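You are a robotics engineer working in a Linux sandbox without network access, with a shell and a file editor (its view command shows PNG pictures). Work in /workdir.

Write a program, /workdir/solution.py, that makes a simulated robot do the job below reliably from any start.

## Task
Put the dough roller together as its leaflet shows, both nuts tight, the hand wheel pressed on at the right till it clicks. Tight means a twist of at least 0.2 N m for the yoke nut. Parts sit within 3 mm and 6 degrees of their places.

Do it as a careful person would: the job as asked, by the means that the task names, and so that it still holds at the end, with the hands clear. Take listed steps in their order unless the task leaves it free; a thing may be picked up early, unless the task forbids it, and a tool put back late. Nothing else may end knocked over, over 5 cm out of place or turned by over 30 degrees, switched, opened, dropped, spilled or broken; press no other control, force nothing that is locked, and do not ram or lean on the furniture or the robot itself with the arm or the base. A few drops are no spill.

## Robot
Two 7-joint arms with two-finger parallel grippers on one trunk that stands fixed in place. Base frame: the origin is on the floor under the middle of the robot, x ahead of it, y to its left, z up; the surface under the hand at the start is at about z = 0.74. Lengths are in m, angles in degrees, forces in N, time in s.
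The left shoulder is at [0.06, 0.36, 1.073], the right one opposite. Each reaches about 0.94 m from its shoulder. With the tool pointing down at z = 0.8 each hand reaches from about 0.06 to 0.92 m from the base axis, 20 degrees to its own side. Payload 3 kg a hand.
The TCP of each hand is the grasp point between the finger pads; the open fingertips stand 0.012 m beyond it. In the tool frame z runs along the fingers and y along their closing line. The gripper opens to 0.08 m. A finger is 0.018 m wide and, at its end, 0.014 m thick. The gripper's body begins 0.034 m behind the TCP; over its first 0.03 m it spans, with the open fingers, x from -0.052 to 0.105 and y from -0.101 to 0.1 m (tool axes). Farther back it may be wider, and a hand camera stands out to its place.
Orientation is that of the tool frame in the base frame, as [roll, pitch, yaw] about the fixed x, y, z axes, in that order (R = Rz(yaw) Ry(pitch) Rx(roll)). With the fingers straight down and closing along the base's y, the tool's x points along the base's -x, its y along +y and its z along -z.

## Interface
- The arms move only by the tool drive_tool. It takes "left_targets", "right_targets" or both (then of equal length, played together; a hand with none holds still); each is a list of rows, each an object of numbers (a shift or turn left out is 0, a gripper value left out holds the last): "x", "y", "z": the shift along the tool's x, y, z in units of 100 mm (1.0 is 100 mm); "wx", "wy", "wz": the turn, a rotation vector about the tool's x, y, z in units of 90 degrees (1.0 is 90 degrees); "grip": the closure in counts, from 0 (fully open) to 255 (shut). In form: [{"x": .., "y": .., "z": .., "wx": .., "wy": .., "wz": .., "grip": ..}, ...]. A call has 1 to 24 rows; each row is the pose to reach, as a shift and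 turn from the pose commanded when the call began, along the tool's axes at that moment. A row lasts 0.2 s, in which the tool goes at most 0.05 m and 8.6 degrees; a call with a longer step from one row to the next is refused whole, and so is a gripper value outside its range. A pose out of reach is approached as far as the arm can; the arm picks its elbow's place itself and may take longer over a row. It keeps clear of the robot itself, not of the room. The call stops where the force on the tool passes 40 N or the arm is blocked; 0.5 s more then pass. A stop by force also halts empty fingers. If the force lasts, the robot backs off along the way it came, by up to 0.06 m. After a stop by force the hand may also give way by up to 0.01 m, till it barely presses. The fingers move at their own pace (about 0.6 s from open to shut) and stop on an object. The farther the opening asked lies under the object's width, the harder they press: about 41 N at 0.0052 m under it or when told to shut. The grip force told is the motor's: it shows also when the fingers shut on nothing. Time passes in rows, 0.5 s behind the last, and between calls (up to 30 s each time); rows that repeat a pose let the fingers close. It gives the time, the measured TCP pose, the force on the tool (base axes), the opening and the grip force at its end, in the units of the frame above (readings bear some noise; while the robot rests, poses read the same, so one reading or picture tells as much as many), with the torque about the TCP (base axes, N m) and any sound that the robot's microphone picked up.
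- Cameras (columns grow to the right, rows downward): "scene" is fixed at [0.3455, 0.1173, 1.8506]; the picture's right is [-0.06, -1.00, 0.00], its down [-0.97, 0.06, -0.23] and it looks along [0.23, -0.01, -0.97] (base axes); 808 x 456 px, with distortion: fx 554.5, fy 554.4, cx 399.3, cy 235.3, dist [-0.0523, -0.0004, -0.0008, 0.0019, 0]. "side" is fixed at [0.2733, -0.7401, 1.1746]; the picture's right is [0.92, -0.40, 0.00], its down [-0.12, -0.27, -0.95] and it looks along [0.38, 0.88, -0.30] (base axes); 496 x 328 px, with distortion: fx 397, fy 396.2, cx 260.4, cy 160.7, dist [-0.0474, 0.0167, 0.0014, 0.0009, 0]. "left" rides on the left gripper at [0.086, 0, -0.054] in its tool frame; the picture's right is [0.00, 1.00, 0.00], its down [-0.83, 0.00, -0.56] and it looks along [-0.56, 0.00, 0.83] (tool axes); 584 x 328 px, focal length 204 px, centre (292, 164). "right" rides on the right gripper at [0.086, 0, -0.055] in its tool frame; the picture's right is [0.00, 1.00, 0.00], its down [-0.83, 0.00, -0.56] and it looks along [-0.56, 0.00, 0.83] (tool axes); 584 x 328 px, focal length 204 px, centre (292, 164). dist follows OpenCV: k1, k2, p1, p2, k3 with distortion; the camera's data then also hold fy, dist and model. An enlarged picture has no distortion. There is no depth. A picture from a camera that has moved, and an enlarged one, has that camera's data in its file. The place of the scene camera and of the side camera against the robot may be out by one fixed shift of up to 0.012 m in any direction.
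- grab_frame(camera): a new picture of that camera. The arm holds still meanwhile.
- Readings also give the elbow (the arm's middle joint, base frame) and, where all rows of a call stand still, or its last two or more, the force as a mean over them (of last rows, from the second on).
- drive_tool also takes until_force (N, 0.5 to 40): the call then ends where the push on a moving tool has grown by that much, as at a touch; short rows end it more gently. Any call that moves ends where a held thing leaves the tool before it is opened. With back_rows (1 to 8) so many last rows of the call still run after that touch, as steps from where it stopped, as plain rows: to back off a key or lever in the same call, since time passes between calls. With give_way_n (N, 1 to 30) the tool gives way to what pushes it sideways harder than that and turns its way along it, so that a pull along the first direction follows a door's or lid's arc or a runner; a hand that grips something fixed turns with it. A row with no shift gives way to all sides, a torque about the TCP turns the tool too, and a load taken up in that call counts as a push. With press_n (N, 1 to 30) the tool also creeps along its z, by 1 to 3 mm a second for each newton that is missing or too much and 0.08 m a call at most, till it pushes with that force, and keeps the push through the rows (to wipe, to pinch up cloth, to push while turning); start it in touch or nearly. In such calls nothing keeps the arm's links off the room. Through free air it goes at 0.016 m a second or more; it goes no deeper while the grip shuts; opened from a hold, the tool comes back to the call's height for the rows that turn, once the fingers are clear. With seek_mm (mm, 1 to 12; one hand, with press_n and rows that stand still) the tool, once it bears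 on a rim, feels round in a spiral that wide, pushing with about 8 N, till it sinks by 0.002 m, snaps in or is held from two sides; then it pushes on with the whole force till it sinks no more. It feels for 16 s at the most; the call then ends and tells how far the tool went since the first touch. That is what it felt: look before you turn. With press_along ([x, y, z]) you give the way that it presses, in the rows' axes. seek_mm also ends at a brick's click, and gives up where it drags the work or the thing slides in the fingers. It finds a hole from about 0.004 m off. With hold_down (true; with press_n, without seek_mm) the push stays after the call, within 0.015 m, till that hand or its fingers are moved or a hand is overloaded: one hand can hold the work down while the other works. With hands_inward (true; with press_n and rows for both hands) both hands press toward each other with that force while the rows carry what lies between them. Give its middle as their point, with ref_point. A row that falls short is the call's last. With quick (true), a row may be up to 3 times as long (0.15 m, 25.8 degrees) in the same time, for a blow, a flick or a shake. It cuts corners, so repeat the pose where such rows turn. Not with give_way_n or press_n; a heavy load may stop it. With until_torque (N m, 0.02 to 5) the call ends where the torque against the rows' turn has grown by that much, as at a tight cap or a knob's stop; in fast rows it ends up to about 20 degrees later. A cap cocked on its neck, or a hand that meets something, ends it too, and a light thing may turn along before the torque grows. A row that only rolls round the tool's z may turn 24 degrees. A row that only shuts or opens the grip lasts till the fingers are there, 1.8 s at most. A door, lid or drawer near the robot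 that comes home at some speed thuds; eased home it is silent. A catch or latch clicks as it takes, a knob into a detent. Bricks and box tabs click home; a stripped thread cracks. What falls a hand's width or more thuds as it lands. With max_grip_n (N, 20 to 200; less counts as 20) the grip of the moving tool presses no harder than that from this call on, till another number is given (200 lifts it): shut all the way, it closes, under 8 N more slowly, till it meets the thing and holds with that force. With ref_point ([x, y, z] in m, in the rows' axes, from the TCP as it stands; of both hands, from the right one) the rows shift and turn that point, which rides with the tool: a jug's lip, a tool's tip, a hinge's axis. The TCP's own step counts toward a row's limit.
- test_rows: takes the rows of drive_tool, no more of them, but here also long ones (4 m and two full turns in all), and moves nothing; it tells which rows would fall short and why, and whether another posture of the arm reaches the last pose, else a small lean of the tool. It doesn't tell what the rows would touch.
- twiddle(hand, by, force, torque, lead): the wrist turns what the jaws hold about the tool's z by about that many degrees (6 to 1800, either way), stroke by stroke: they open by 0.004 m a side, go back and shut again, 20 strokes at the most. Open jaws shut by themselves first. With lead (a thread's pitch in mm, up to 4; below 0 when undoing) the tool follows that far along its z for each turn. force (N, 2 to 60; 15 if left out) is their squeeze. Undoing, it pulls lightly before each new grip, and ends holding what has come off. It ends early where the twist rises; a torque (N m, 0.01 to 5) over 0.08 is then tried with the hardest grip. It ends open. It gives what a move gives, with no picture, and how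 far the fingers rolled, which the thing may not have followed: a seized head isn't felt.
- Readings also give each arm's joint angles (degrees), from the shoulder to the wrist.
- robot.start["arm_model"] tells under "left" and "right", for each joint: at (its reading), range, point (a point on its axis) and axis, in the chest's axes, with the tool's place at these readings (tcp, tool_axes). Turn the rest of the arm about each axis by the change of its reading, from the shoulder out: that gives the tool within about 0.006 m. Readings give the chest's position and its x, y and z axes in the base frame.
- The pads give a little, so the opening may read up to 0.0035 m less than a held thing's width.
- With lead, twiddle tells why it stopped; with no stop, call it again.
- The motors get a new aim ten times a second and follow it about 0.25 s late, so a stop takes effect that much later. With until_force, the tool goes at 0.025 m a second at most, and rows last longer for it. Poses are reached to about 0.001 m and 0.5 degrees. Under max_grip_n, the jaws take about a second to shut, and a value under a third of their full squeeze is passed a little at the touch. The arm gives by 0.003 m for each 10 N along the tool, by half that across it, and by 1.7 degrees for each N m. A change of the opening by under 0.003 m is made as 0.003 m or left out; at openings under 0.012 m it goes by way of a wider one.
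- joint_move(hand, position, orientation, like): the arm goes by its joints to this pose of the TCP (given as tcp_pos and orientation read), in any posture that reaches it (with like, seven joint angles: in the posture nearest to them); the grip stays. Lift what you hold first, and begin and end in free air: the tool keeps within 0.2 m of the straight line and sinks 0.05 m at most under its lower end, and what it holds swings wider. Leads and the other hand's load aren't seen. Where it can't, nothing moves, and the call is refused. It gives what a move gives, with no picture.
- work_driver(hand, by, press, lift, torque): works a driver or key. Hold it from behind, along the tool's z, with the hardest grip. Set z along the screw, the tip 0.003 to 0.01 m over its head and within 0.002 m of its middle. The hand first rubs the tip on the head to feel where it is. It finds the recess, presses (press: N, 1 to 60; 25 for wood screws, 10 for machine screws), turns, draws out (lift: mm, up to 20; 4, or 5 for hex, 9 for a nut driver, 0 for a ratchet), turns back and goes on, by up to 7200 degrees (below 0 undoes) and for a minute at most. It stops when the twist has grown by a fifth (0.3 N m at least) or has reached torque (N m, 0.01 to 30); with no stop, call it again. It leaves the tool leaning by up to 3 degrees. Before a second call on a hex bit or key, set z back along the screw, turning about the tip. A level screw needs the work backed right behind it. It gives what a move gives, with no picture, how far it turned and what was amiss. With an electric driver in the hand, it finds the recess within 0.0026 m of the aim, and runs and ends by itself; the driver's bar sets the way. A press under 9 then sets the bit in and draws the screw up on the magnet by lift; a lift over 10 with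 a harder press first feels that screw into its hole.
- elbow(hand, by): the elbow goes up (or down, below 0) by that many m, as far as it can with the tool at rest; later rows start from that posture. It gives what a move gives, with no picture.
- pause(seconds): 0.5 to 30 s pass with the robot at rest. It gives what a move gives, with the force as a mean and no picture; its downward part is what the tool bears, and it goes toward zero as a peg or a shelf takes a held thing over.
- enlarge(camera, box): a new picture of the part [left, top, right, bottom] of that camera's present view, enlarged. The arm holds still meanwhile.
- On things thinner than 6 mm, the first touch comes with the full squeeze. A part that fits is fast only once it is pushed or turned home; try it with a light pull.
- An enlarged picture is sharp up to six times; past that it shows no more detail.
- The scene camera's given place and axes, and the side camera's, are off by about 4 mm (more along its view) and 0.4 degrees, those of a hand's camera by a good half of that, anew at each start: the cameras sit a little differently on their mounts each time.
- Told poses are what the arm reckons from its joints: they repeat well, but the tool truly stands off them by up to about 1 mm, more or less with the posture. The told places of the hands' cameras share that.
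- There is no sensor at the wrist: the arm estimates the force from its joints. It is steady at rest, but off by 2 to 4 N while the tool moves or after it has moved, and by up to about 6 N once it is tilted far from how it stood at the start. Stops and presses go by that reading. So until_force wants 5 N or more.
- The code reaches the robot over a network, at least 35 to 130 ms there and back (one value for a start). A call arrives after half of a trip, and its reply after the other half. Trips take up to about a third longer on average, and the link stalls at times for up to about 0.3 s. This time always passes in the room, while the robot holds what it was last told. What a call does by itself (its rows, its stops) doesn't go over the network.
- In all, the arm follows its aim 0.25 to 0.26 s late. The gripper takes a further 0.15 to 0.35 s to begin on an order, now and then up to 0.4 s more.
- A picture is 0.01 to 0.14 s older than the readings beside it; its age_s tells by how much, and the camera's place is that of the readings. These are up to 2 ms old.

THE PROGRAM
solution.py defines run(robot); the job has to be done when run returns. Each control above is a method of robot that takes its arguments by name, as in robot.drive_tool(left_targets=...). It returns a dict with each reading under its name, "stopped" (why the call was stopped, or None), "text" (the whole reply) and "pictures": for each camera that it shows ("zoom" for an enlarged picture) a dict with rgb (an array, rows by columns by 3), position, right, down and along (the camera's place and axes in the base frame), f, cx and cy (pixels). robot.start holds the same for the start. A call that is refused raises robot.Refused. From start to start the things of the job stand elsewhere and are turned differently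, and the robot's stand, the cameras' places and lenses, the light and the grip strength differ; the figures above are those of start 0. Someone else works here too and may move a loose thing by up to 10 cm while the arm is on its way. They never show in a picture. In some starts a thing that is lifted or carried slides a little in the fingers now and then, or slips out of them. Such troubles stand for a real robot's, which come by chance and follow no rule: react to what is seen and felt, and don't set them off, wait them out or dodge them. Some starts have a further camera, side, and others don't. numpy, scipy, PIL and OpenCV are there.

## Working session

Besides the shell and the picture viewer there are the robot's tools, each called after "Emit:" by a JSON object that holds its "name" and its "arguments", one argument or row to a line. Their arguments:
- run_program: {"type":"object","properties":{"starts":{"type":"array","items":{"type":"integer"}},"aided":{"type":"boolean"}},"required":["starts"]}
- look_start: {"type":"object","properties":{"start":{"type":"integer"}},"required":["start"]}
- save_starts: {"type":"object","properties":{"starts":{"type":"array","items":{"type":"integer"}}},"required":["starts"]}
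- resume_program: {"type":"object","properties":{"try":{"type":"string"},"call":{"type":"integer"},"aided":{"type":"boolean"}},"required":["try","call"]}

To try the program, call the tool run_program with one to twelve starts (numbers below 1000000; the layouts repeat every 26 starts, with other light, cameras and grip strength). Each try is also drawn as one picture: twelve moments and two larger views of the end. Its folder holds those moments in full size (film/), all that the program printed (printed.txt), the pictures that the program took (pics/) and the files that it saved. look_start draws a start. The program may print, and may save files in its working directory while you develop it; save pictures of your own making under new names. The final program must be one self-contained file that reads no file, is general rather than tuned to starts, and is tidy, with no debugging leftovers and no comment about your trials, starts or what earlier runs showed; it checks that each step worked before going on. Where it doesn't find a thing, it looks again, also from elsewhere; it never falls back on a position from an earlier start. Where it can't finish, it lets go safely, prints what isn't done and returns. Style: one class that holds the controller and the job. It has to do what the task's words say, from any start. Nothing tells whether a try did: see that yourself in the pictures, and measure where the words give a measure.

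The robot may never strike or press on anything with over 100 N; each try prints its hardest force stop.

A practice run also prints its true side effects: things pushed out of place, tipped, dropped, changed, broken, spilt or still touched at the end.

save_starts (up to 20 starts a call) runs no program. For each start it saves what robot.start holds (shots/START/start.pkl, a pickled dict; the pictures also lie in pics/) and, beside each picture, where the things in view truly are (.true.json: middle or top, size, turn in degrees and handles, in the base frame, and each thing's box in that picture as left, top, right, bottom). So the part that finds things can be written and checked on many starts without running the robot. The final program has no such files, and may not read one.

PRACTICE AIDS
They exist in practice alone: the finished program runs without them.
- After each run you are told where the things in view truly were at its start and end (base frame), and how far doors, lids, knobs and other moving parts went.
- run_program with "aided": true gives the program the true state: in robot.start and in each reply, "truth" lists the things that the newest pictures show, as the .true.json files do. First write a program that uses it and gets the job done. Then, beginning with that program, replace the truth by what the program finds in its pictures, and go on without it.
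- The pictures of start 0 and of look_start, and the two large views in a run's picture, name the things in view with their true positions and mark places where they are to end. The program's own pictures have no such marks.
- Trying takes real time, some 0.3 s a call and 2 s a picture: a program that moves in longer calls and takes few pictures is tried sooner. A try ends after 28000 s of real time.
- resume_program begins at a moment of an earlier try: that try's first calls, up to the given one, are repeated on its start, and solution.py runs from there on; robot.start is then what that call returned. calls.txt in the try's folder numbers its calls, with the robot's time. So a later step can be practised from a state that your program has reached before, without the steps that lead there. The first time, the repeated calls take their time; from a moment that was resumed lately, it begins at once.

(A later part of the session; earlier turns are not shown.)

```bash
cd /workdir; cat src/f*.py
```

```text
# -------------------------------------------------------------------------------------- the job

TABLE_Z = 740
HOVER = 70  # how far over a grasp the hand stops to look
RELEASE = 5  # how much wider the fingers open to let go
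SEATED = 2.2  # how far from its seat a part may be seen to sit
THREAD_START, PITCH = 6.0, 1.0  # how far over its seat a nut takes the thread, and how far it sinks in a turn
STROKE = 192  # the longest stroke round a nut
SNUG, TIGHT = 0.25, 0.35  # N m that end a stroke: once the nut should be down, and before
# Sideways offsets with which a part is offered to its guides, one after another.
OFFSETS = np.array([(0, 0), (0, 0)] + [(radius * np.cos(angle), radius * np.sin(angle))
                                       for radius, first in ((0.8, 0), (1.4, 45), (1.9, 0))
                                       for angle in np.radians(first + np.array((0, 180, 90, 270)))])


class DoughRollerJob:
    """Drives the robot, keeps track of where everything is, and works through the leaflet."""

    def __init__(self, robot):
        self.robot = robot
        self.reading = robot.start
        self.arms = [arm_of(robot.start, name) for name in ("left", "right")]
        self.scene = camera_of(robot.start, "scene")
        # Till they are found, board, frame and leaflet are taken to be where the scene camera points.
        overview = picture_of(robot.start["pictures"]["scene"])
        self.board = self.frame = pose(on_level(overview, self.scene.centre, TABLE_Z + BOARD_SIZE[2]))
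        self.leaflet = LEAFLET_ZONE, self.board
        self.field = np.vstack([arc((0, 0, 0), 2, radius, spacing=40)[:, :3] for radius in (60, 150, 250)])
        self.parts = []
        self.mirages = []  # places where a part was looked for in vain from close by
        self.setbacks = []  # tool poses at which an arm has failed
        self.sounds = ""

    # -- readings and motion

    def call(self, control, **arguments):
        """Use one of the robot's controls, and keep its readings and what was heard."""
        reply = getattr(self.robot, control)(**arguments)
        if "left_tcp_pos" in reply:
            self.reading = reply
        self.sounds += str(reply.get("heard", ""))
        return reply

    def tool(self, arm):
        return tool_of(self.reading, arm.name)

    def width(self, arm):
        return self.reading[arm.name + "_width"] * 1000

    def joints(self, arm):
        return np.array(self.reading[arm.name + "_joint angles"])

    def force(self, arm):
        return np.array(self.reading[arm.name + "_wrist_force"])

    def held_pose(self, arm):
        return self.tool(arm) @ inv(arm.grasp)

    def drive(self, arm, poses, stride=45, settle=True, **options):
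        """Move the tool through poses; False if it was stopped.

        Rows count from the commanded pose, which is tracked here. The joints stick a little, so
        small misses correct that reckoning only in part, and not at all while the tool pushes.
        """
        steps = in_steps(arm.aim, poses, stride)
        while steps:
            batch, steps = steps[:24], steps[24:]
            reply = self.call("drive_tool", **{arm.name + "_targets": rows_for(arm.aim, batch)}, **options)
            if reply["stopped"]:
                arm.aim = self.tool(arm)
                return False
            miss = step_of(inv(batch[-1]) @ self.tool(arm)) * settle
            arm.aim = batch[-1] @ motion(miss * np.clip(max(norm(miss[:3]), 2 * norm(miss[3:])) - 0.8, 0.25, 1))
            steps = in_steps(arm.aim, steps, 49, 8.5)
        return True

    def fly(self, arm, way):
        """Follow a route piece by piece; the elbow wanders sideways and is put back on top each time."""
        steps = in_steps(arm.aim, way, 45)
        for first in range(0, len(steps), 8):
            piece = steps[first:first + 8]
            if not self.drive(arm, piece):
                return False
            if abs(self.joints(arm)[2]) > 12 and gap(self.tool(arm), piece[-1])[0] < 8:
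                self.change_posture(arm, piece[-1], elbow_up(arm, self.joints(arm)))
        return True

    def change_posture(self, arm, tool, angles):
        """Go by the joints to a pose, in the posture nearest to these angles, if the robot can."""
        attitude = Rotation.from_matrix(tool[:3, :3]).as_euler("xyz", degrees=True)
        with suppress(self.robot.Refused):
            reply = self.call("joint_move", hand=arm.name, position=(tool[:3, 3] / 1000).tolist(),
                              orientation=attitude.tolist(), like=list(map(float, angles)))
            arm.aim = self.tool(arm) if reply["stopped"] else tool

    def flipped(self, arm):
        """Whether the wrist has tipped over backward, where it soon gets stuck."""
        roll, bend = self.joints(arm)[4:6]
        return bend < 0 or abs(roll) > 145

    def unwind(self, arm):
        """Put the flipped wrist of an empty hand right, high above the table."""
        if self.flipped(arm) and not arm.holds:
            self.drive(arm, [shift(z=excess(arm.shoulder[2], arm.aim[2, 3])) @ arm.aim])
            self.change_posture(arm, arm.home, [angle for _, _, angle in arm.joints])

    def feel(self, arm, goal, stride=4, force=9):
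        """Move straight to a pose, but only till the tool touches something; give the mm left.

        A touch too light to end the move holds the tool up, but the commanded pose goes all the way.
        """
        way = unit((goal - arm.aim)[:3, 3])
        if self.drive(arm, [goal], stride, until_force=force):
            arm.aim = pose(way * (way @ (goal - arm.aim)[:3, 3])) @ arm.aim
        return gap(self.tool(arm), goal)[0]

    def grip(self, arm, opening):
        counts = int(np.clip(round(255 * (1 - opening / 80)), 0, 255))
        self.call("drive_tool", **{arm.name + "_targets": [{"grip": counts}]})

    def in_reach(self, arm, poses):
        """Ask the robot whether the arm gets to all these poses in turn."""
        rows = rows_for(arm.aim, thinned(poses, 24))
        return "fall short" not in self.call("test_rows", **{arm.name + "_targets": rows})["text"]

    def loose(self):
        return [item for item in self.parts if item.seat is None and all(item is not arm.holds for arm in self.arms)]

    def fitted(self):
        """The parts on the frame, as shapes with poses in the frame's axes."""
        return [(item.kind.shape, item.seat) for item in self.parts if item.seat is not None]

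    def bodies(self, *without):
        """The frame and the parts that are not held, as shapes with poses."""
        without = [*without, *(arm.holds for arm in self.arms)]
        return [(FRAME.shape, self.frame)] + [
            (item.kind.shape, item.where if item.seat is None else self.frame @ item.seat)
            for item in self.parts if all(item is not other for other in without)]

    def sight_blocks(self, *without):
        """What may hide a part from a camera."""
        return [(CHOCKS, self.board), *self.bodies(*without)]

    def ground(self, *without):
        """The height map of the table with all that stands on it."""
        fixed = [(BOARD.shape, self.board), self.leaflet]
        return height_map(self.board[:3, 3], self.board[2, 3] - BOARD_SIZE[2], fixed + self.bodies(*without))

    def carried(self, arm):
        """Points on the hand and on what it holds, in the tool frame."""
        points = hand_points(self.width(arm))
        if arm.holds:
            points = np.vstack([points, apply(inv(arm.grasp), skin([arm.holds.kind.shape.bounds], 6.5))])
        return points

    def go(self, arm, goal):
        """Take the tool over everything toward a pose, as far as it gets."""
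        if gap(self.tool(arm), goal)[0] > 30:
            self.unwind(arm)
            self.fly(arm, route(arm, self.tool(arm), goal, self.ground(), self.carried(arm)))

    def make_way(self, arm):
        """Get one arm ready to move, and send the other home."""
        for other in self.arms:
            if other is not arm:
                self.go(other, other.home)
        self.unwind(arm)

    def travel(self, arm, goal, opening=None):
        """Take the tool over everything to a pose in free air; False if it cannot get there."""
        self.make_way(arm)
        points = np.vstack([self.carried(arm), hand_points(self.width(arm) if opening is None else opening)])
        way = route(arm, self.tool(arm), goal, self.ground(), points)
        if not self.in_reach(arm, way):
            return False
        if opening is not None and self.drive(arm, way[:1]):
            self.grip(arm, opening)
        return self.fly(arm, way) and gap(self.tool(arm), goal)[0] < 8

    # -- pictures

    def picture(self, camera, point=None, radius=None):
        """A picture from the scene camera or from a hand's, enlarged round a point if one is given."""
        carrier = SAME if camera is self.scene else self.tool(camera)
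        pixel = half = camera.size / 2
        if point is not None:
            local = apply(inv(carrier @ camera.mount @ camera.trim), point)
            slant = local[:2] / max(local[2], 1)
            half = np.clip(camera.f * radius / max(local[2], 1), camera.size / 12, half)
            pixel = camera.centre + camera.f * slant * (1 + camera.barrel * slant @ slant)
            pixel = np.clip(pixel, half, camera.size - half)
        box = [int(value) for value in np.round([*(pixel - half), *(pixel + half)])]
        data = self.call("enlarge", camera=camera.name, box=box)["pictures"]["zoom"]
        fingers = [] if camera is self.scene else [(finger_shape(self.width(camera)), carrier), (HOUSING, carrier)]
        return picture_of(data, camera.trim, fingers)

    def clear_view(self):
        """Perch the hands where they hide least of the board from the scene camera."""
        points = apply(self.board, self.field)
        for arm in sorted(self.arms, key=lambda arm: -gap(self.tool(arm), arm.home)[0]):
            hiding = [shade(arm, tool, self.scene.mount[:3, 3], points) for tool in arm.perches]
            self.go(arm, arm.perches[np.argmin(hiding + 0.004 * np.arange(len(hiding)))])

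    def viewpoints(self, point, distance):
        """Bring one hand's camera after another to bear on a point, each time from a new side."""
        attitudes = np.array([turn(Z, yaw) @ turn(Y, lean) @ DOWN
                              for yaw, lean in product(range(0, 360, 15), (-12, 0, 14))])
        cameras = attitudes @ self.arms[0].mount
        tools = np.array([pose(point - camera[:3, 2] * distance - camera[:3, 3]) for camera in cameras]) @ attitudes
        ground, points = self.ground(), hand_points(80)
        blocked = [0 if headroom(ground, apply(tool, points))[-1] > 25 else np.inf for tool in tools]
        costs = np.array([strain(arm, tools, ground) + blocked + (np.inf if arm.holds else 0) for arm in self.arms])
        while np.isfinite(costs.min()):
            side, index = np.unravel_index(costs.argmin(), costs.shape)
            likeness = np.exp(-(norm(cameras[:, :3, 2] - cameras[index, :3, 2], axis=1) / 0.5) ** 2)
            costs = np.where(likeness > 0.85, np.inf, costs + 8 * likeness + (np.arange(2) != side)[:, None] * 4)
            if self.travel(self.arms[side], tools[index]):
                yield self.arms[side]

    def outlooks(self, point, distance=300):
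        """Cameras that see a point: first the scene camera, then the hands' from some sides."""
        self.clear_view()
        return chain([self.scene], islice(self.viewpoints(point, distance), 3))

    # -- finding things

    def calibrate(self, arm):
        """Find how a hand's camera sits on its mount, from the finger pads in its picture."""
        for backdrop in (None, *arm.perches[::3]):
            if backdrop is not None:
                self.travel(arm, backdrop)
            tool, pads = self.tool(arm), kind("pads", pad_shape(self.width(arm)))
            picture = self.picture(arm, tool[:3, 3], 60)
            told, picture.fingers, sightings = picture.view, (), []
            for offset in product((-4, 0, 4), (-4, 0, 4), (-8, -4, 0, 4, 8)):
                picture.view = told @ shift(*offset)
                fit([picture], pads.shape, tool, np.zeros((6, 6)), (), (4, 2, 1, 0.5), (4, 4, 6, 0, 0, 0.3))
                sightings.append(Record(**vars(sighting([picture], pads, tool)), view=picture.view))
            best = max(sightings, key=lambda seen: seen.evidence)
            if best.share > (0.5 if backdrop is None else 0.35):
                arm.trim = inv(tool @ arm.mount) @ best.view
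                return
        raise RuntimeError(f"the {arm.name} hand's camera does not show the fingers")

    def find_board(self):
        """The board's known size also tells how far off the scene camera is."""
        middle = self.board[:3, 3]
        for camera in self.outlooks(middle, 460):
            picture = self.picture(camera)
            told = picture.view
            guess = scan(picture, BOARD.shape, [self.board @ turn(Z, yaw) for yaw in range(-200, 20, 2)], 300, 6)[0][1]
            where = fit([picture], BOARD.shape, guess, np.diag((20, 20, 0, 0, 0, 3)), (), (20, 10, 5, 3),
                        np.multiply((0, 0, 12, 0.4, 0.4, 0), camera is self.scene))
            if sighting([picture], BOARD, where).share > 0.35:
                camera.trim = camera.trim @ inv(told) @ picture.view
                self.board = self.frame = where @ turn(Z, 0 if where[:2, 1] @ where[:2, 3] > 0 else 180)
                self.field = list(product(range(-420, 421, 60), range(-180, 221, 50), [0]))
                self.leaflet = LEAFLET_ZONE, self.board @ shift(0, BOARD_SIZE[1] / 2 + 5, -BOARD_SIZE[2])
                return
        raise RuntimeError("the board with the parts was not found")

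    def find_leaflet(self):
        """The leaflet is only in the way; while it is not found, the hands keep off all its ground."""
        guesses = [self.leaflet[1] @ shift(y=30) @ turn(Z, yaw) for yaw in range(-12, 13)]
        board = [(BOARD.shape, self.board)]
        for camera in self.outlooks(apply(self.board, (0, 130, 50))):
            picture = self.picture(camera, apply(self.board, (0, 260, 100)), 320)
            matches = scan(picture, LEAFLET.shape, guesses, 110, 3, board)
            seen = refit([picture], LEAFLET, distinct(matches, 3, 15, 4), (10, 0, 0, 2), board, (8, 4, 3))
            if seen.share > 0.2 and (inv(self.leaflet[1]) @ seen.where)[1, 3] > -5:
                self.leaflet = leaflet_shape(8), seen.where
                return

    def find_frame(self):
        """Find the frame where it was, or else anywhere on the board."""
        for camera in self.outlooks(self.frame[:3, 3]):
            picture = self.picture(camera, self.frame[:3, 3], 260)
            guesses = [self.frame @ turn(Z, yaw) for yaw in range(0, 180, 4)]
            match = scan(picture, FRAME.shape, guesses, 220, 3, [self.leaflet])[0]
            guesses = distinct([match, (0, self.frame)], 2, 15, 4)
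< truncated lines 281-682 >
...ld_pose(arm), self.board[2, 3])
        self.let_go(arm)
        return self.locate(arm, item)

    def sight_held(self, arm):
        """Measure the held part, which may have slid or swivelled between the pads; give the picture if it shows."""
        what, tool, others = arm.holds.kind, self.tool(arm), self.bodies()
        held, axes = self.held_pose(arm), tool[:3, [2, 0, 1]]
        picture = self.picture(arm, held[:3, 3] - Z * 8, what.shape.radius + 18)
        slid = [tool @ shift(x, 0, z) @ turn(Y, angle) @ inv(arm.grasp)
                for x, z, angle in product((0, -5, 5), (0, 5, 10, -5), (0, -9, 9))]
        wobble = 2 if what is WHEEL else 0.4
        seen = clearly_better(refit([picture], what, [held], (0.7, 0.5, wobble, 1.5), others, axes=axes),
                              refit([picture], what, slid, (2, 0.5, 2 * wobble, 4), others, axes=axes))
        if seen.share > 0.2:
            arm.grasp = inv(seen.where) @ tool
            return picture
        return None

    def sight(self, arm):
        """Measure the held part and the frame in the same pictures; False if either does not show."""
        close = self.sight_held(arm) if self.holding(arm) else None
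        if close is None:
            return False
        held = arm.holds.kind.shape, self.held_pose(arm)
        return self.follow_frame([close, self.picture(arm)], [*self.bodies()[1:], held])

    def follow_frame(self, pictures, others):
        """Fit the frame, which may have been nudged, in a hand camera's pictures; False if it is gone."""
        seen = refit(pictures, FRAME, [self.frame], (1.5, 0.7, 0.1, 0.3), others)
        nudged = refit(pictures, FRAME, [self.frame], (5, 0.7, 0.1, 2.5), others, (10, 5, 3, 1.5, 0.8))
        if nudged.evidence > 50:
            seen = clearly_better(seen, nudged)
        if seen.share > 0.2 and seen.evidence > 10:
            self.frame = seen.where
        return seen.share > 0.2 or seen.evidence > -15

    def on_way(self, move, distance, offset=(0, 0, 0)):
        """The part's pose this far short of its seat."""
        return self.frame @ pose(move.item.kind.way * distance + offset) @ move.seat

    def insert(self, move):
        """Line the held part up with its guides and slide it in as far as it goes lightly."""
        arm, what = move.arm, move.item.kind
        clear = excess(STUD_Z + 8, height_range(what.shape, move.seat)[0])
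        above = shift(z=clear) @ self.on_way(move, 28 if what is WHEEL else 0)
        if not (self.travel(arm, above @ arm.grasp) and self.sight(arm)):
            return False
        depth, jams = move.lift or -1.0, 0
        for offset in OFFSETS @ (Y, np.cross(what.way, Y)):
            if self.feel(arm, self.on_way(move, what.entry + 6) @ arm.grasp, 5) > 3 or not self.sight(arm):
                break
            self.drive(arm, [self.on_way(move, what.entry + 3, offset) @ arm.grasp])
            left = self.feel(arm, self.on_way(move, max(depth, what.entry - 7), offset) @ arm.grasp, 2)
            if left < 3 and depth < what.entry - 7:
                self.feel(arm, self.on_way(move, depth, offset) @ arm.grasp, 3)
            short = gap(self.frame @ move.seat, self.held_pose(arm))[0]
            entered = short < max(depth + 3, what.stop) and self.holding(arm)
            if entered and (what is not NUT or self.start_thread(move)):
                return True
            self.drive(arm, [pose(self.frame[:3, :3] @ what.way * (what.entry + 6 - short)) @ self.tool(arm)], 10)
            jams += short < what.entry - 14
            if jams > 2 or not self.holding(arm):
                break
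        return False

    def centre_nut(self, arm, height):
        """Aim the held nut upright at this height over the spot where the stud has put it."""
        attitude = turn(Z, heading((arm.aim @ inv(arm.grasp))[:2, 0]))
        self.drive(arm, [shift(*self.held_pose(arm)[:2, 3], height) @ attitude @ arm.grasp], settle=False)

    def spin(self, arm, angle, **options):
        """Turn the hand clockwise about the axis of its nut; give the angle that it made."""
        nut = arm.aim @ inv(arm.grasp)
        self.drive(arm, [nut @ turn(Z, -angle * k / 8) @ arm.grasp for k in range(1, 9)], settle=False, **options)
        return angle / 2 - wrap(heading((inv(nut) @ arm.aim @ inv(arm.grasp))[:2, 0]) + angle / 2)

    def stroke_for(self, move):
        """The angle at which the longest free stroke round a nut begins, and its length."""
        arm, ground, angles = move.arm, self.ground(move.item), np.arange(-330, 331, 6)
        nut = pose(self.on_way(move, 0)[:3, 3], self.held_pose(arm)[:3, :3])
        tools = np.array([nut @ turn(Z, -angle) @ arm.grasp for angle in angles])
        rubs = [headroom(ground, apply(tool, PALM_SKIN))[1] < 1 for tool in tools]
        blocked = angles[np.isinf(strain(arm, tools, ground)) | rubs]
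        first, last = blocked[blocked < 0].max(initial=-330), blocked[blocked > 0].min(initial=330)
        length = np.clip(last - first - 18, 40, STROKE)
        return (first + last - length) / 2, length

    def start_thread(self, move):
        """Turn a nut forward on its stud, and try with a light pull whether the thread took."""
        arm = move.arm
        self.centre_nut(arm, min(self.held_pose(arm)[2, 3], self.on_way(move, THREAD_START)[2, 3]) - 1.5)
        self.spin(arm, FIRST_TURN, until_torque=0.4)
        height = self.held_pose(arm)[2, 3]
        self.centre_nut(arm, height + 4)
        return self.holding(arm) and self.held_pose(arm)[2, 3] < height + 1.2

    def screw(self, move):
        """Spin a nut down stroke by stroke till the twist holds up; the fingers end open.

        Friction in the wrist can end a stroke too, so an early stop has to come again and again.
        """
        arm, (back, stroke) = move.arm, self.stroke_for(move)
        top, bottom, lead, stops = self.held_pose(arm)[2, 3], self.on_way(move, 0)[2, 3], 0, 0
        for _ in range(int(360 * (THREAD_START / PITCH + 2) / stroke) + 6):
            self.centre_nut(arm, max(top - lead, bottom))
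            self.grip(arm, 40)
            overdue = lead > THREAD_START + 0.3
            if stops >= (2 if overdue else 5):
                return True
            self.spin(arm, back)
            self.grip(arm, 0)
            if self.grips(move):
                back = -self.spin(arm, stroke, until_torque=SNUG if overdue else TIGHT)
            if not self.grips(move):
                break
            lead -= back * PITCH / 360
            stops = stops + 1 if "torque" in (self.reading["stopped"] or "") else 0
        self.grip(arm, 40)
        return False

    def press(self, arm, most):
        """Push along the stub, a little harder each time, till the wheel clicks or so many N are reached."""
        way, rest = -self.frame[:3, 0], self.force(arm)
        for _ in range(24):
            if "snap" in self.sounds or (rest - self.force(arm)) @ way > most:
                break
            self.drive(arm, [pose(way * 1.3) @ arm.aim], settle=False)
        return "snap" in self.sounds

    def push_hub(self, item):
        """Press a wheel that hangs on the stub straight home with the shut fingertips."""
        ground, points = self.ground(), hand_points(0)
        out = excess(apply(inv(self.frame @ WHEEL.seats[0]), item.where[:3, 3])[0], 0)
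        tools = self.frame @ WHEEL.seats[0] @ shift(out + RIM_X) @ hub_pushes()
        costs = [crowding(ground, apply(tool, points[points[:, 2] < -8]))[0] for tool in tools]
        costs = np.array([strain(arm, tools, ground) + costs for arm in self.arms])
        for side, index in np.transpose(np.unravel_index(costs.argsort(None)[:6], costs.shape)):
            arm, start = self.arms[side], pose(self.frame[:3, 0] * 7) @ tools[index]
            if np.isfinite(costs[side, index]) and self.travel(arm, backed_off(start, HOVER), 0):
                if self.feel(arm, start, 5) < 3:
                    self.drive(arm, [pose(self.frame[:3, 0]) @ tools[index]], 3)
                    self.press(arm, 34)
                self.drive(arm, [start, backed_off(start, HOVER)], 15)
                break
        return "snap" in self.sounds

    def screw_again(self, move):
        """Take hold of a nut that is on its stud but not yet tight, and go on with it."""
        arm, tool = move.arm, move.item.where @ move.grasp
        there = self.travel(arm, backed_off(tool, HOVER), move.opening) and self.feel(arm, tool, 5) < 3
        tight = there and self.screw(move)
        self.drive(arm, [backed_off(self.tool(arm), HOVER)], 20)
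        return tight

    def seat_views(self, move):
        """Cameras that see a seat: first the hand that is there, then, with the frame found anew, others."""
        yield move.arm
        self.find_frame()
        yield from islice(self.viewpoints(self.on_way(move, 0)[:3, 3], 220), 3)

    def check_seat(self, move):
        """How far from its seat a part that was let go is, in the frame's axes; None if it does not show."""
        item, what = move.item, move.item.kind
        for arm in self.seat_views(move):
            picture = self.picture(arm, self.on_way(move, what.entry / 3)[:3, 3], what.shape.radius + 40)
            self.follow_frame([picture], [*self.bodies(item)[1:], (what.shape, self.on_way(move, 0))])
            guesses = [self.on_way(move, distance) for distance in np.arange(0, what.entry + 8, 3)]
            seen = refit([picture], what, guesses, (1, 1, 1.5, 1.5), self.bodies(item))
            if what is WHEEL:
                seen = best_twin([picture], seen, (1, 1, 1.5, 1.5), self.bodies(item))
            item.where = seen.where
            miss = apply(inv(self.frame), seen.where[:3, 3]) - move.seat[:3, 3]
            if seen.share > 0.2 and norm(miss) < SEATED or seen.share > 0.3 and what.stop:
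                return miss
        return miss if seen.share > 0.3 else None

    def confirm(self, move, fast):
        """Check that a part sits; a nut or the wheel that is not yet fast is worked on again."""
        item, what = move.item, move.item.kind
        for _ in range(4):
            miss = self.check_seat(move)
            if miss is None:
                self.forget(item)
            elif fast and norm(miss) < SEATED + (what is WHEEL):
                item.seat = move.seat
            elif what.stop and norm(np.cross(miss, what.way)) < 3.5:
                fast = self.push_hub(item) if what is WHEEL else self.screw_again(move)
                continue
            return item.seat is not None
        raise RuntimeError(f"the {what.name} does not go fast")

    def fasten(self, move):
        """Finish with a part that is in its guides, let go of it, and check that it sits."""
        what = move.item.kind
        fast = self.screw(move) if what is NUT else what is not WHEEL or self.press(move.arm, 20)
        self.let_go(move.arm, opened=what is NUT)
        return self.confirm(move, fast)

    def fell_in(self, move):
        """Whether a part that left the fingers too soon has come into its guides all the same."""
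        if move.seat is None or gap(self.held_pose(move.arm), self.on_way(move, 0))[0] > 120:
            return False
        self.let_go(move.arm, opened=True)
        self.parts.append(move.item)
        return self.confirm(move, fast=not move.item.kind.stop)

    def deliver(self, move):
        """Bring the held part to its goal; where that fails, look round and try another."""
        arm = move.arm
        for attempt in range(5):
            if move.seat is None and self.set_down(move):
                return True
            if move.seat is not None and self.insert(move):
                return self.fasten(move)
            if not self.holding(arm):
                return self.fell_in(move)
            self.review()
            move = self.plan_held(move, attempt)
        raise RuntimeError(f"the {arm.holds.kind.name} could not be put anywhere")

    def carry_out(self, move):
        """Look at a part from close by and make the move, unless it needs planning anew."""
        arm, item = move.arm, move.item
        planned = item.where @ move.grasp
        if not self.travel(arm, backed_off(planned, HOVER), move.opening):
            self.setbacks.append((arm, planned))
            return False
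        if not self.locate(arm, item):
            self.forget(item)
            self.mirages.append((item.kind, item.where[:3, 3]))
            self.setbacks.append((arm, planned))
            return False
        tool = item.where @ move.grasp
        way = hand_way(tool, move.width, move.opening - move.width)
        if np.greater(gap(planned, tool), (10, 12)).any() or headroom(self.ground(item), way)[0] < 0:
            return True
        if not self.take(move):
            self.setbacks.append((arm, tool))
            return False
        return self.deliver(move)

    # -- the leaflet's steps

    def to_do(self, what):
        """How many parts of a kind have still to be fitted."""
        return len(what.seats) - sum(item.kind is what and item.seat is not None for item in self.parts)

    def mount(self, what):
        """Put all parts of one kind on the frame."""
        dead_ends, self.sounds = 0, ""
        for _ in range(12 * len(what.seats)):
            move = self.plan([item for item in self.loose() if item.kind is what])
            dead_ends = 0 if move else dead_ends + 1
            if dead_ends > 3:
                break
            if not (move and self.carry_out(move)):
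                self.review()
            if dead_ends > 1:
                self.inspect(what)
            if not self.to_do(what):
                return
        raise RuntimeError(f"a {what.name} could not be fitted")

    def withdraw(self):
        """Lay what is still held back where it came from, and take the hands away."""
        for arm in self.arms:
            if self.holding(arm):
                self.go(arm, shift(z=45) @ arm.holds.where @ arm.grasp)
                self.feel(arm, shift(z=-2) @ arm.holds.where @ arm.grasp)
                self.let_go(arm)
        for arm in sorted(self.arms, key=lambda arm: -gap(self.tool(arm), arm.home)[0]):
            self.go(arm, arm.home)

    def run(self):
        """Find everything, fit the parts in the leaflet's order, and end with the hands clear."""
        try:
            for arm in self.arms:
                self.calibrate(arm)
            self.find_board()
            self.find_leaflet()
            self.find_frame()
            self.align_scene()
            self.find_parts()
            for what in STEPS:
                self.mount(what)
        except (RuntimeError, self.robot.Refused) as trouble:
            undone = ", ".join(f"{self.to_do(what)} x {what.name}" for what in filter(self.to_do, STEPS))
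            print(f"Stopped: {trouble}. Not fitted: {undone}.")
        else:
            print("The dough roller is put together.")
        self.withdraw()


def run(robot):
    DoughRollerJob(robot).run()
```

```bash
cd /workdir; sed -n 50,153p src/f2_find.py; cat src/f3_plan.py
```

```text
    def find_frame(self):
        """Find the frame where it was, or else anywhere on the board."""
        for camera in self.outlooks(self.frame[:3, 3]):
            picture = self.picture(camera, self.frame[:3, 3], 260)
            guesses = [self.frame @ turn(Z, yaw) for yaw in range(0, 180, 4)]
            match = scan(picture, FRAME.shape, guesses, 220, 3, [self.leaflet])[0]
            guesses = distinct([match, (0, self.frame)], 2, 15, 4)
            seen = likeliest([self.measure_frame(camera, guess) for guess in guesses])
            if seen.share > 0.3:
                self.frame = seen.where
                return
        raise RuntimeError("the frame was not found")

    def measure_frame(self, camera, guess):
        """Fit the frame, with what is already on it, near a guessed pose."""
        picture = self.picture(camera, apply(guess, (0, 0, 60)), 150)
        slack = (4, 0 if camera is self.scene else 2, 0, 3)
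        sightings = []
        for flip in HALF_TURN:
            guesses = [guess @ flip @ turn(Z, yaw) for yaw in range(-4, 5, 2)]
            rough = scan(picture, FRAME.shape, guesses, 25, 1.5)[0][1]
            seated = [(body, rough @ seat) for body, seat in self.fitted()]
            sightings.append(refit([picture], FRAME, [rough], slack, seated, (4, 2, 1, 0.8)))
        return min(sightings, key=lambda seen: gap(seen.where, self.frame)[1]) if seated else likeliest(sightings)

    def align_scene(self):
        """Correct the scene camera by where a hand's camera sees the frame."""
        for arm in islice(self.viewpoints(apply(self.frame, (0, 0, 65)), 270), 4):
            before, close = self.frame, self.measure_frame(arm, self.frame)
            self.find_frame()
            if close.share > 0.4 and np.less(gap(before, self.frame), (2, 1)).all() and gap(before, close.where)[1] < 3:
                change = close.where @ inv(self.frame)
                self.scene.trim = inv(self.scene.mount) @ change @ self.scene.mount @ self.scene.trim
                self.frame, self.board = close.where, change @ self.board
                self.leaflet = self.leaflet[0], change @ self.leaflet[1]
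                return
        raise RuntimeError("no hand's camera could see the frame")

    def level_at(self, place):
        """The height of what a part lying there rests on."""
        local = apply(inv(self.frame), place)
        if (abs(local[:2]) < BASE_CORNER[:2]).all():
            boxes = np.vstack([solids(*body) for body in [(FRAME.shape, SAME), *self.fitted()]]) - local
            low, high = boxes.min(1), boxes.max(1)
            under = (low[:, :2] < 8).all(1) & (high[:, :2] > -8).all(1) & (high[:, 2] < 0)
            return self.frame[2, 3] + (high[under, 2] + local[2]).max(initial=BASE_CORNER[2])
        local = apply(inv(self.board), place)
        if any((abs(local - RACKS[roller.name]) < (20, 8, 8)).all() for roller in (DRIVE, PRESSURE)):
            return self.board[2, 3] + 2
        return self.board[2, 3] - (0 if (abs(local[:2]) < BOARD_SIZE[:2] / 2 + 2).all() else BOARD_SIZE[2])

    def missing(self, what):
        """How many parts of a kind have still to be found."""
        return len(what.seats) - sum(item.kind is what for item in self.parts)

    def leads(self, what, pictures, places, reach):
        """Yield rough poses in which a part of this kind may be, the likeliest first."""
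        if what.name in RACKS:
            yield self.board @ pose(RACKS[what.name])
        known = [(TOWERS, self.frame), (CHOCKS, self.board), self.leaflet, *self.bodies()[1:]]
        grain, matches = max(1.5, what.shape.radius / 30), []
        for picture, place in zip(pictures, places):
            others = known if place[2] < self.frame[2, 3] + SLOT_Z else ()
            if others and what.shape.radius < 30:
                matches += busy_spots(picture, place + Z * 15, reach, others)
            else:
                matches += scan(picture, what.shape, lyings(what, place, place[2], grain), reach, grain, others)
        yield from distinct(sorted(matches, key=lambda match: -match[0]), 10, 20, 360)

    def search(self, camera, places, reach):
        """Look round these places for the parts that are missing, the large ones first."""
        pictures = [self.picture(camera, place, reach + 60) for place in places]
        for what in filter(self.missing, BY_SIZE):
            sightings = []
            for rough in self.leads(what, pictures, places, reach):
                picture = self.picture(camera, rough[:3, 3], what.shape.radius + 30)
                seen = recognise(picture, what, rough, self.level_at, self.sight_blocks())
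                if convincing(picture, seen) and not self.spoken_for(seen, sightings):
                    sightings.append(seen)
                if sum(seen.share > 0.45 or seen.evidence > 60 for seen in sightings) == self.missing(what):
                    break
            sightings.sort(key=lambda seen: -seen.share)
            self.parts += [part(what, seen.where) for seen in sightings[:self.missing(what)]]

    def spoken_for(self, seen, sightings):
        """Whether a place is taken by another part, or was found empty from close by."""
        place = seen.where[:3, 3]
        bodies = [*self.bodies()[1:], *((other.kind.shape, other.where) for other in sightings)]
        taken = any(norm(place - where[:3, 3]) < 15 or touches(body, apply(inv(where), [place]), 3)
                    for body, where in bodies)
        return taken or any(what is seen.kind and norm(place - spot) < 5 for what, spot in self.mirages)

    def find_parts(self):
        """Search the board and the table round it; if need be from close by, and at last on top of the frame."""
        places = apply(self.board, list(product(range(-375, 376, 250), (-95, 140), [0])))
        self.clear_view()
        self.search(self.scene, places, 175)
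        tops = [apply(self.frame, (x, 0, z)) for z in (PIN_Z, POST_Z) for x in (-SLOT_X, SLOT_X)]
        for place, reach in [*((place, 160) for place in places), *((place, 80) for place in tops)]:
            if not any(map(self.missing, STEPS)):
                return
            for arm in islice(self.viewpoints(place, 170 + reach), 1):
                self.search(arm, [place], reach)

    # -- planning
    # A move is an arm, a part, a grasp with its opening, and the part's goal: a seat, or else a spot on the board.

    def pick_costs(self, grasps, where, ground):
        """For each arm the cost of each grasp on a part lying so, and the openings to come with."""
        tools = where @ grasps.tools
        strains = np.array([strain(arm, tools, ground) for arm in self.arms])
        costs, openings = np.full(len(tools), np.inf), np.zeros(len(tools))
        for index in np.flatnonzero(np.isfinite(strains).any(0)):
            width = grasps.widths[index]
            for room, penalty in ((16, 0), (10, 0.5), (6, 1.5)):
                if costs[index] > penalty:
                    cost = penalty + crowding(ground, hand_way(tools[index], width, room))[0]
                    costs[index], openings[index] = min((costs[index], openings[index]), (cost, width + room))
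        return strains + costs + grasps.costs, openings

    def placings(self, what, grasps, targets, costs, ground):
        """The ways to bring a part to a target, the easiest first; `costs` are by arm and grasp.

        A target holds poses of the part that differ only in place and heading, with their costs.
        """
        table = [np.empty((0, 5))]
        for number, target in enumerate(targets):
            above_board = lowest(target.poses[0] @ grasps.tools) > self.board[2, 3] + 1
            suited = above_board & (grasps.fits | (target.seat is None))
            for side, arm in enumerate(self.arms):
                usable = np.flatnonzero(np.isfinite(costs[side]) & suited)
                usable = usable[np.argsort(costs[side, usable])[:max(40, 60000 // len(target.poses))]]
                total = (target.costs[:, None] + costs[side, usable]
                         + strain(arm, target.poses[:, None] @ grasps.tools[usable], ground))
                spots, columns = np.nonzero(np.isfinite(total))
                labels = np.tile((number, side), (len(spots), 1))
                table.append(np.c_[total[spots, columns], labels, spots, usable[columns]])
        table = np.vstack(table)

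        def surcharge(row):
            """The cost of a tight fit for the hand, of its moves at the seat, and of a glancing view of that."""
            number, side, spot, index = table[row, 1:].astype(int)
            target, grasp, width = targets[number], grasps.tools[index], grasps.widths[index]
            arm, goal, seating = self.arms[side], target.poses[spot], target.seat is not None
            tools = goal @ np.array(what.swing if seating else [SAME]) @ grasp
            points = np.vstack([hand_way(tool, width, RELEASE) for tool in tools])
            cost, lift = crowding(ground, points, what.fall * seating)
            if np.isfinite(cost) and len(tools) > 1:
                strains = strain(arm, tools, ground)
                cost += strains.max() - strains[0]
            if np.isfinite(cost) and not arm.holds and touches(what.shape, apply(grasp, hand_points(width + 4)), 1.0):
                cost = np.inf
            glancing = excess((goal @ grasp @ arm.mount)[2, 2], -0.7) * 12 * seating
            return cost + glancing, Record(arm=arm, grasps=grasps, index=index, grasp=grasp, width=width,
                                           lift=lift, goal=goal, seat=target.seat)

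        for cost, _, move in ranked(table[:, 0], surcharge):
            move.cost = cost
            yield move

    def moves(self, item, grasps, targets, ground, count):
        """Some different ways to take a part from where it lies to a target, the easiest first."""
        costs, openings = self.pick_costs(grasps, item.where, ground)
        moves = list(islice(varied(self.placings(item.kind, grasps, targets, costs, ground)), count))
        for move in moves:
            move.item, move.opening = item, openings[move.index]
        return moves

    def seat_targets(self, what):
        """The free seats for a kind of part, with every turn in which it fits there."""
        taken = [item.seat[:3, 3] for item in self.parts if item.kind is what and item.seat is not None]
        return [Record(poses=np.array([self.frame @ seat @ alike]), costs=np.zeros(1), seat=seat @ alike)
                for seat in what.seats if all(norm(seat[:3, 3] - place) > 10 for place in taken)
                for alike in what.alike]

    def board_targets(self, what, rest, ground, avoid=0, berth=0):
        """Free spots on the board, `berth` away from `avoid`, at a cost for how the part goes on from there."""
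        spots = apply(self.board, [(x, y, 0) for x in range(-340, 341, 40) for y in range(-135, 136, 30)])
        spots, yaws = [spot for spot in spots if norm(spot - avoid) > berth], range(0, 360, 30)
        disc = np.vstack([arc((0, 0, 0), 2, share, spacing=0.1)[:, :3] for share in np.linspace(0.1, 1, 10)])
        clutter = [excess(-30, clearances(ground, spot + disc * 110)[-1]).mean() / 10 for spot in spots]
        places = np.array([pose(spot) @ turn(Z, yaw) for spot, yaw in product(spots, yaws)])
        flat = resting(what.shape, rest, (0, 0), 0)
        footprint = apply(flat, skin([what.shape.bounds + [[-8], [8]]], 9)) * (1, 1, 0)
        free = np.array([abs(clearances(ground, apply(place, footprint))).max() < 2 for place in places])
        if not free.any():
            return []
        lying = places[free] @ flat
        seatings = self.placings(what, what.grasps, self.seat_targets(what), np.tile(what.grasps.costs, (2, 1)), ground)
        easiest = {(move.arm.name, move.index): move for move in reversed(list(islice(seatings, 150)))}
        onward = [15 + misturn(what, rest) / 6 + norm(lying[:, :3, 3] - self.frame[:3, 3], axis=1) / 200]
        onward += [move.cost + strain(move.arm, lying @ move.grasp, ground)
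                   for move in easiest.values() if lowest(flat @ move.grasp) > 1]
        costs = np.min(onward, axis=0) + np.repeat(clutter, len(yaws))[free]
        return [Record(poses=places[free] @ resting(what.shape, tilt @ rest, (0, 0), 0), costs=costs + cost, seat=None)
                for tilt, cost in what.tilts]

    def parking_targets(self, ground):
        """Where the wheel stands still: in its cradle, or with the handle's weight against the frame's base."""
        places = [self.board @ pose(RACKS[WHEEL.name]) @ half for half in ANY_HALF_TURN]
        for yaw, flip in product(range(0, 360, 90), (SAME, turn(Y, 180))):
            length, depth = BASE_CORNER[1::-1] if yaw % 180 else BASE_CORNER[:2]
            places.append(self.frame @ turn(Z, yaw) @ shift(0, -depth - 31.5, 40) @ flip @ shift(length - 15))
        places = [place for place in places if abs(apply(inv(self.board), place[:3, 3])[1]) < 140]
        return [Record(poses=np.array([place @ turn(X, angle)]), costs=np.array([move.cost]), seat=None)
                for place in places
                for move in self.moves(part(WHEEL, place), WHEEL.grasps, self.seat_targets(WHEEL), ground, 1)
                for angle in (0, -15, 15)]

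    def drag_targets(self, item, without):
        """Places along a roller's axis to which the way is free."""
        ground = height_map(self.board[:3, 3], self.board[2, 3], self.bodies(item, *without))
        points = np.vstack([arc((x, 0, 0), 0, 19 if abs(x) < 66 else 7, spacing=4)[:, :3] for x in range(-92, 113, 4)])
        points = points[points[:, 2] > -14]
        poses = [item.where @ shift(x) for way in (-1, 1) for x in takewhile(
            lambda x: headroom(ground, apply(item.where @ shift(x), points))[1] > 0, way * np.arange(15, 76, 15))]
        return [Record(poses=np.array([where]), costs=np.zeros(1), seat=None) for where in poses]

    def relay_targets(self, what, rests, ground):
        """Where a part can be laid down in between; worked out once for each height map."""
        targets = []
        for rest in [SAME] if what is WHEEL else rests:
            key = what.name, rest.tobytes()
            if key not in ground.targets:
                ground.targets[key] = (self.parking_targets(ground) if what is WHEEL
                                       else self.board_targets(what, rest, ground))
            targets += ground.targets[key]
        return targets

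    def effort(self, item, ground):
        """How hard it is to get a part to its seat in one move or in two, else how far off it lies."""
        what = item.kind
        for move in self.moves(item, what.grasps, self.seat_targets(what), ground, 1):
            return move.cost
        targets = self.relay_targets(what, better_rests(item) or what.rests[:1], ground)
        for move in self.moves(item, what.grasps, targets, ground, 1):
            return 25 + move.cost
        return 25 + min(norm(item.where[:3, 3] - arm.shoulder) for arm in self.arms) / 3

    def shifts(self, item, without, ground):
        """Yield lists of moves: turning a part up, laying it elsewhere, and at last dragging or taking it anyhow."""
        what, same = item.kind, [rest_of(item.kind, item.where)]
        for rests in filter(None, (better_rests(item), same)):
            yield self.moves(item, what.grasps, self.relay_targets(what, rests, ground), ground, 6)
        if what.spin is X:
            grasps = drag_grasps(what)
            yield [move for target in self.drag_targets(item, without)
                   for move in self.moves(item, grasps, [target], ground, 2)]
        else:
            yield self.moves(item, rough_grasps(what, item.where), self.relay_targets(what, same, ground), ground, 6)

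    def relay_moves(self, item, without=()):
        """Yield moves that leave a part better placed, the surer kinds of move first."""
        what, ground = item.kind, self.ground(item, *without)
        effort = self.effort(item, ground)
        for moves in self.shifts(item, without, ground):
            for move in moves:
                move.onward = self.effort(part(what, settled(what, move.goal, self.board[2, 3])), ground)
            moves = [move for move in moves if move.onward < effort - 3]
            yield from sorted(moves, key=lambda move: move.cost + move.onward / 2)

    def seat_moves(self, item, without=()):
        return self.moves(item, item.kind.grasps, self.seat_targets(item.kind), self.ground(item, *without), 8)

    def clearing_moves(self, item):
        """Yield moves that take a loose neighbour away where that frees a part."""
        place = item.where[:3, 3]
        others = [other for other in self.loose() if other is not item and other.kind is not WHEEL]
        others = sorted(others, key=lambda other: norm(other.where[:3, 3] - place) - other.kind.shape.radius)[:4]
        for group in chain(combinations(others, 1), combinations(others[:3], 2)):
            if any(map(self.workable, chain(self.seat_moves(item, group), self.relay_moves(item, group)))):
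                other, ground = group[0], self.ground(group[0])
                berth = max(170, norm(other.where[:3, 3] - place) + 50)
                targets = self.board_targets(other.kind, rest_of(other.kind, other.where), ground, place, berth)
                for grasps in (other.kind.grasps, rough_grasps(other.kind, other.where)):
                    yield from self.moves(other, grasps, targets, ground, 3)

    def shunned(self, arm, tool):
        """Whether the arm has already failed at much the same pose."""
        return any(other is arm and np.less(gap(tool, failed), (6, 12)).all() for other, failed in self.setbacks)

    def workable(self, move):
        """Ask the robot whether the arm really gets to the part and on to its goal."""
        arm = move.arm
        pick, place = move.item.where @ move.grasp, shift(z=move.lift) @ move.goal @ move.grasp
        if self.shunned(arm, pick) or self.shunned(arm, place):
            return False
        self.make_way(arm)
        ground, points = self.ground(), hand_points(move.opening)
        there = route(arm, arm.aim, backed_off(pick, HOVER), ground, points)
        onward = route(arm, pick, shift(z=50) @ place, ground, points) if move.grasps.lifts else [pick]
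        return self.in_reach(arm, [*thinned(there, 10), pick, *thinned(onward, 12), place])

    def plan(self, items):
        """The next move for one of the parts: to its seat if that is easy, else by way of the board."""
        direct = sorted(chain(*map(self.seat_moves, items)), key=lambda move: move.cost)
        easy = [move for move in direct if move.cost < 12 or move.item.kind is WHEEL]
        moves = chain(easy, *map(self.relay_moves, items), direct[len(easy):], *map(self.clearing_moves, items))
        return next(filter(self.workable, moves), None)

    def plan_held(self, move, attempt):
        """A new goal for a part in the hand: a seat once more, then the board, or else where it came from."""
        arm, item, what, ground = move.arm, move.item, move.item.kind, self.ground()
        if attempt or move.seat is None:
            self.setbacks.append((arm, shift(z=move.lift) @ move.goal @ move.grasp))
        grasps = grasp_set([(arm.grasp, arm.width + 0.7, 0, True)])
        costs = np.array([[0 if other is arm else np.inf] for other in self.arms])
        again = move.seat is not None and attempt < (3 if what is WHEEL else 1)
        seats, spots = self.seat_targets(what) if again else [], self.relay_targets(what, what.rests, ground)
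        for spot in spots:
            spot.poses = shift(z=2) @ spot.poses
        moves = chain(*(islice(self.placings(what, grasps, targets, costs, ground), 300) for targets in (seats, spots)))
        changes = next((new for new in moves if not self.shunned(arm, shift(z=new.lift) @ new.goal @ new.grasp)),
                       Record(goal=item.where, seat=None))
        return Record(**{**vars(move), **vars(changes)})
```

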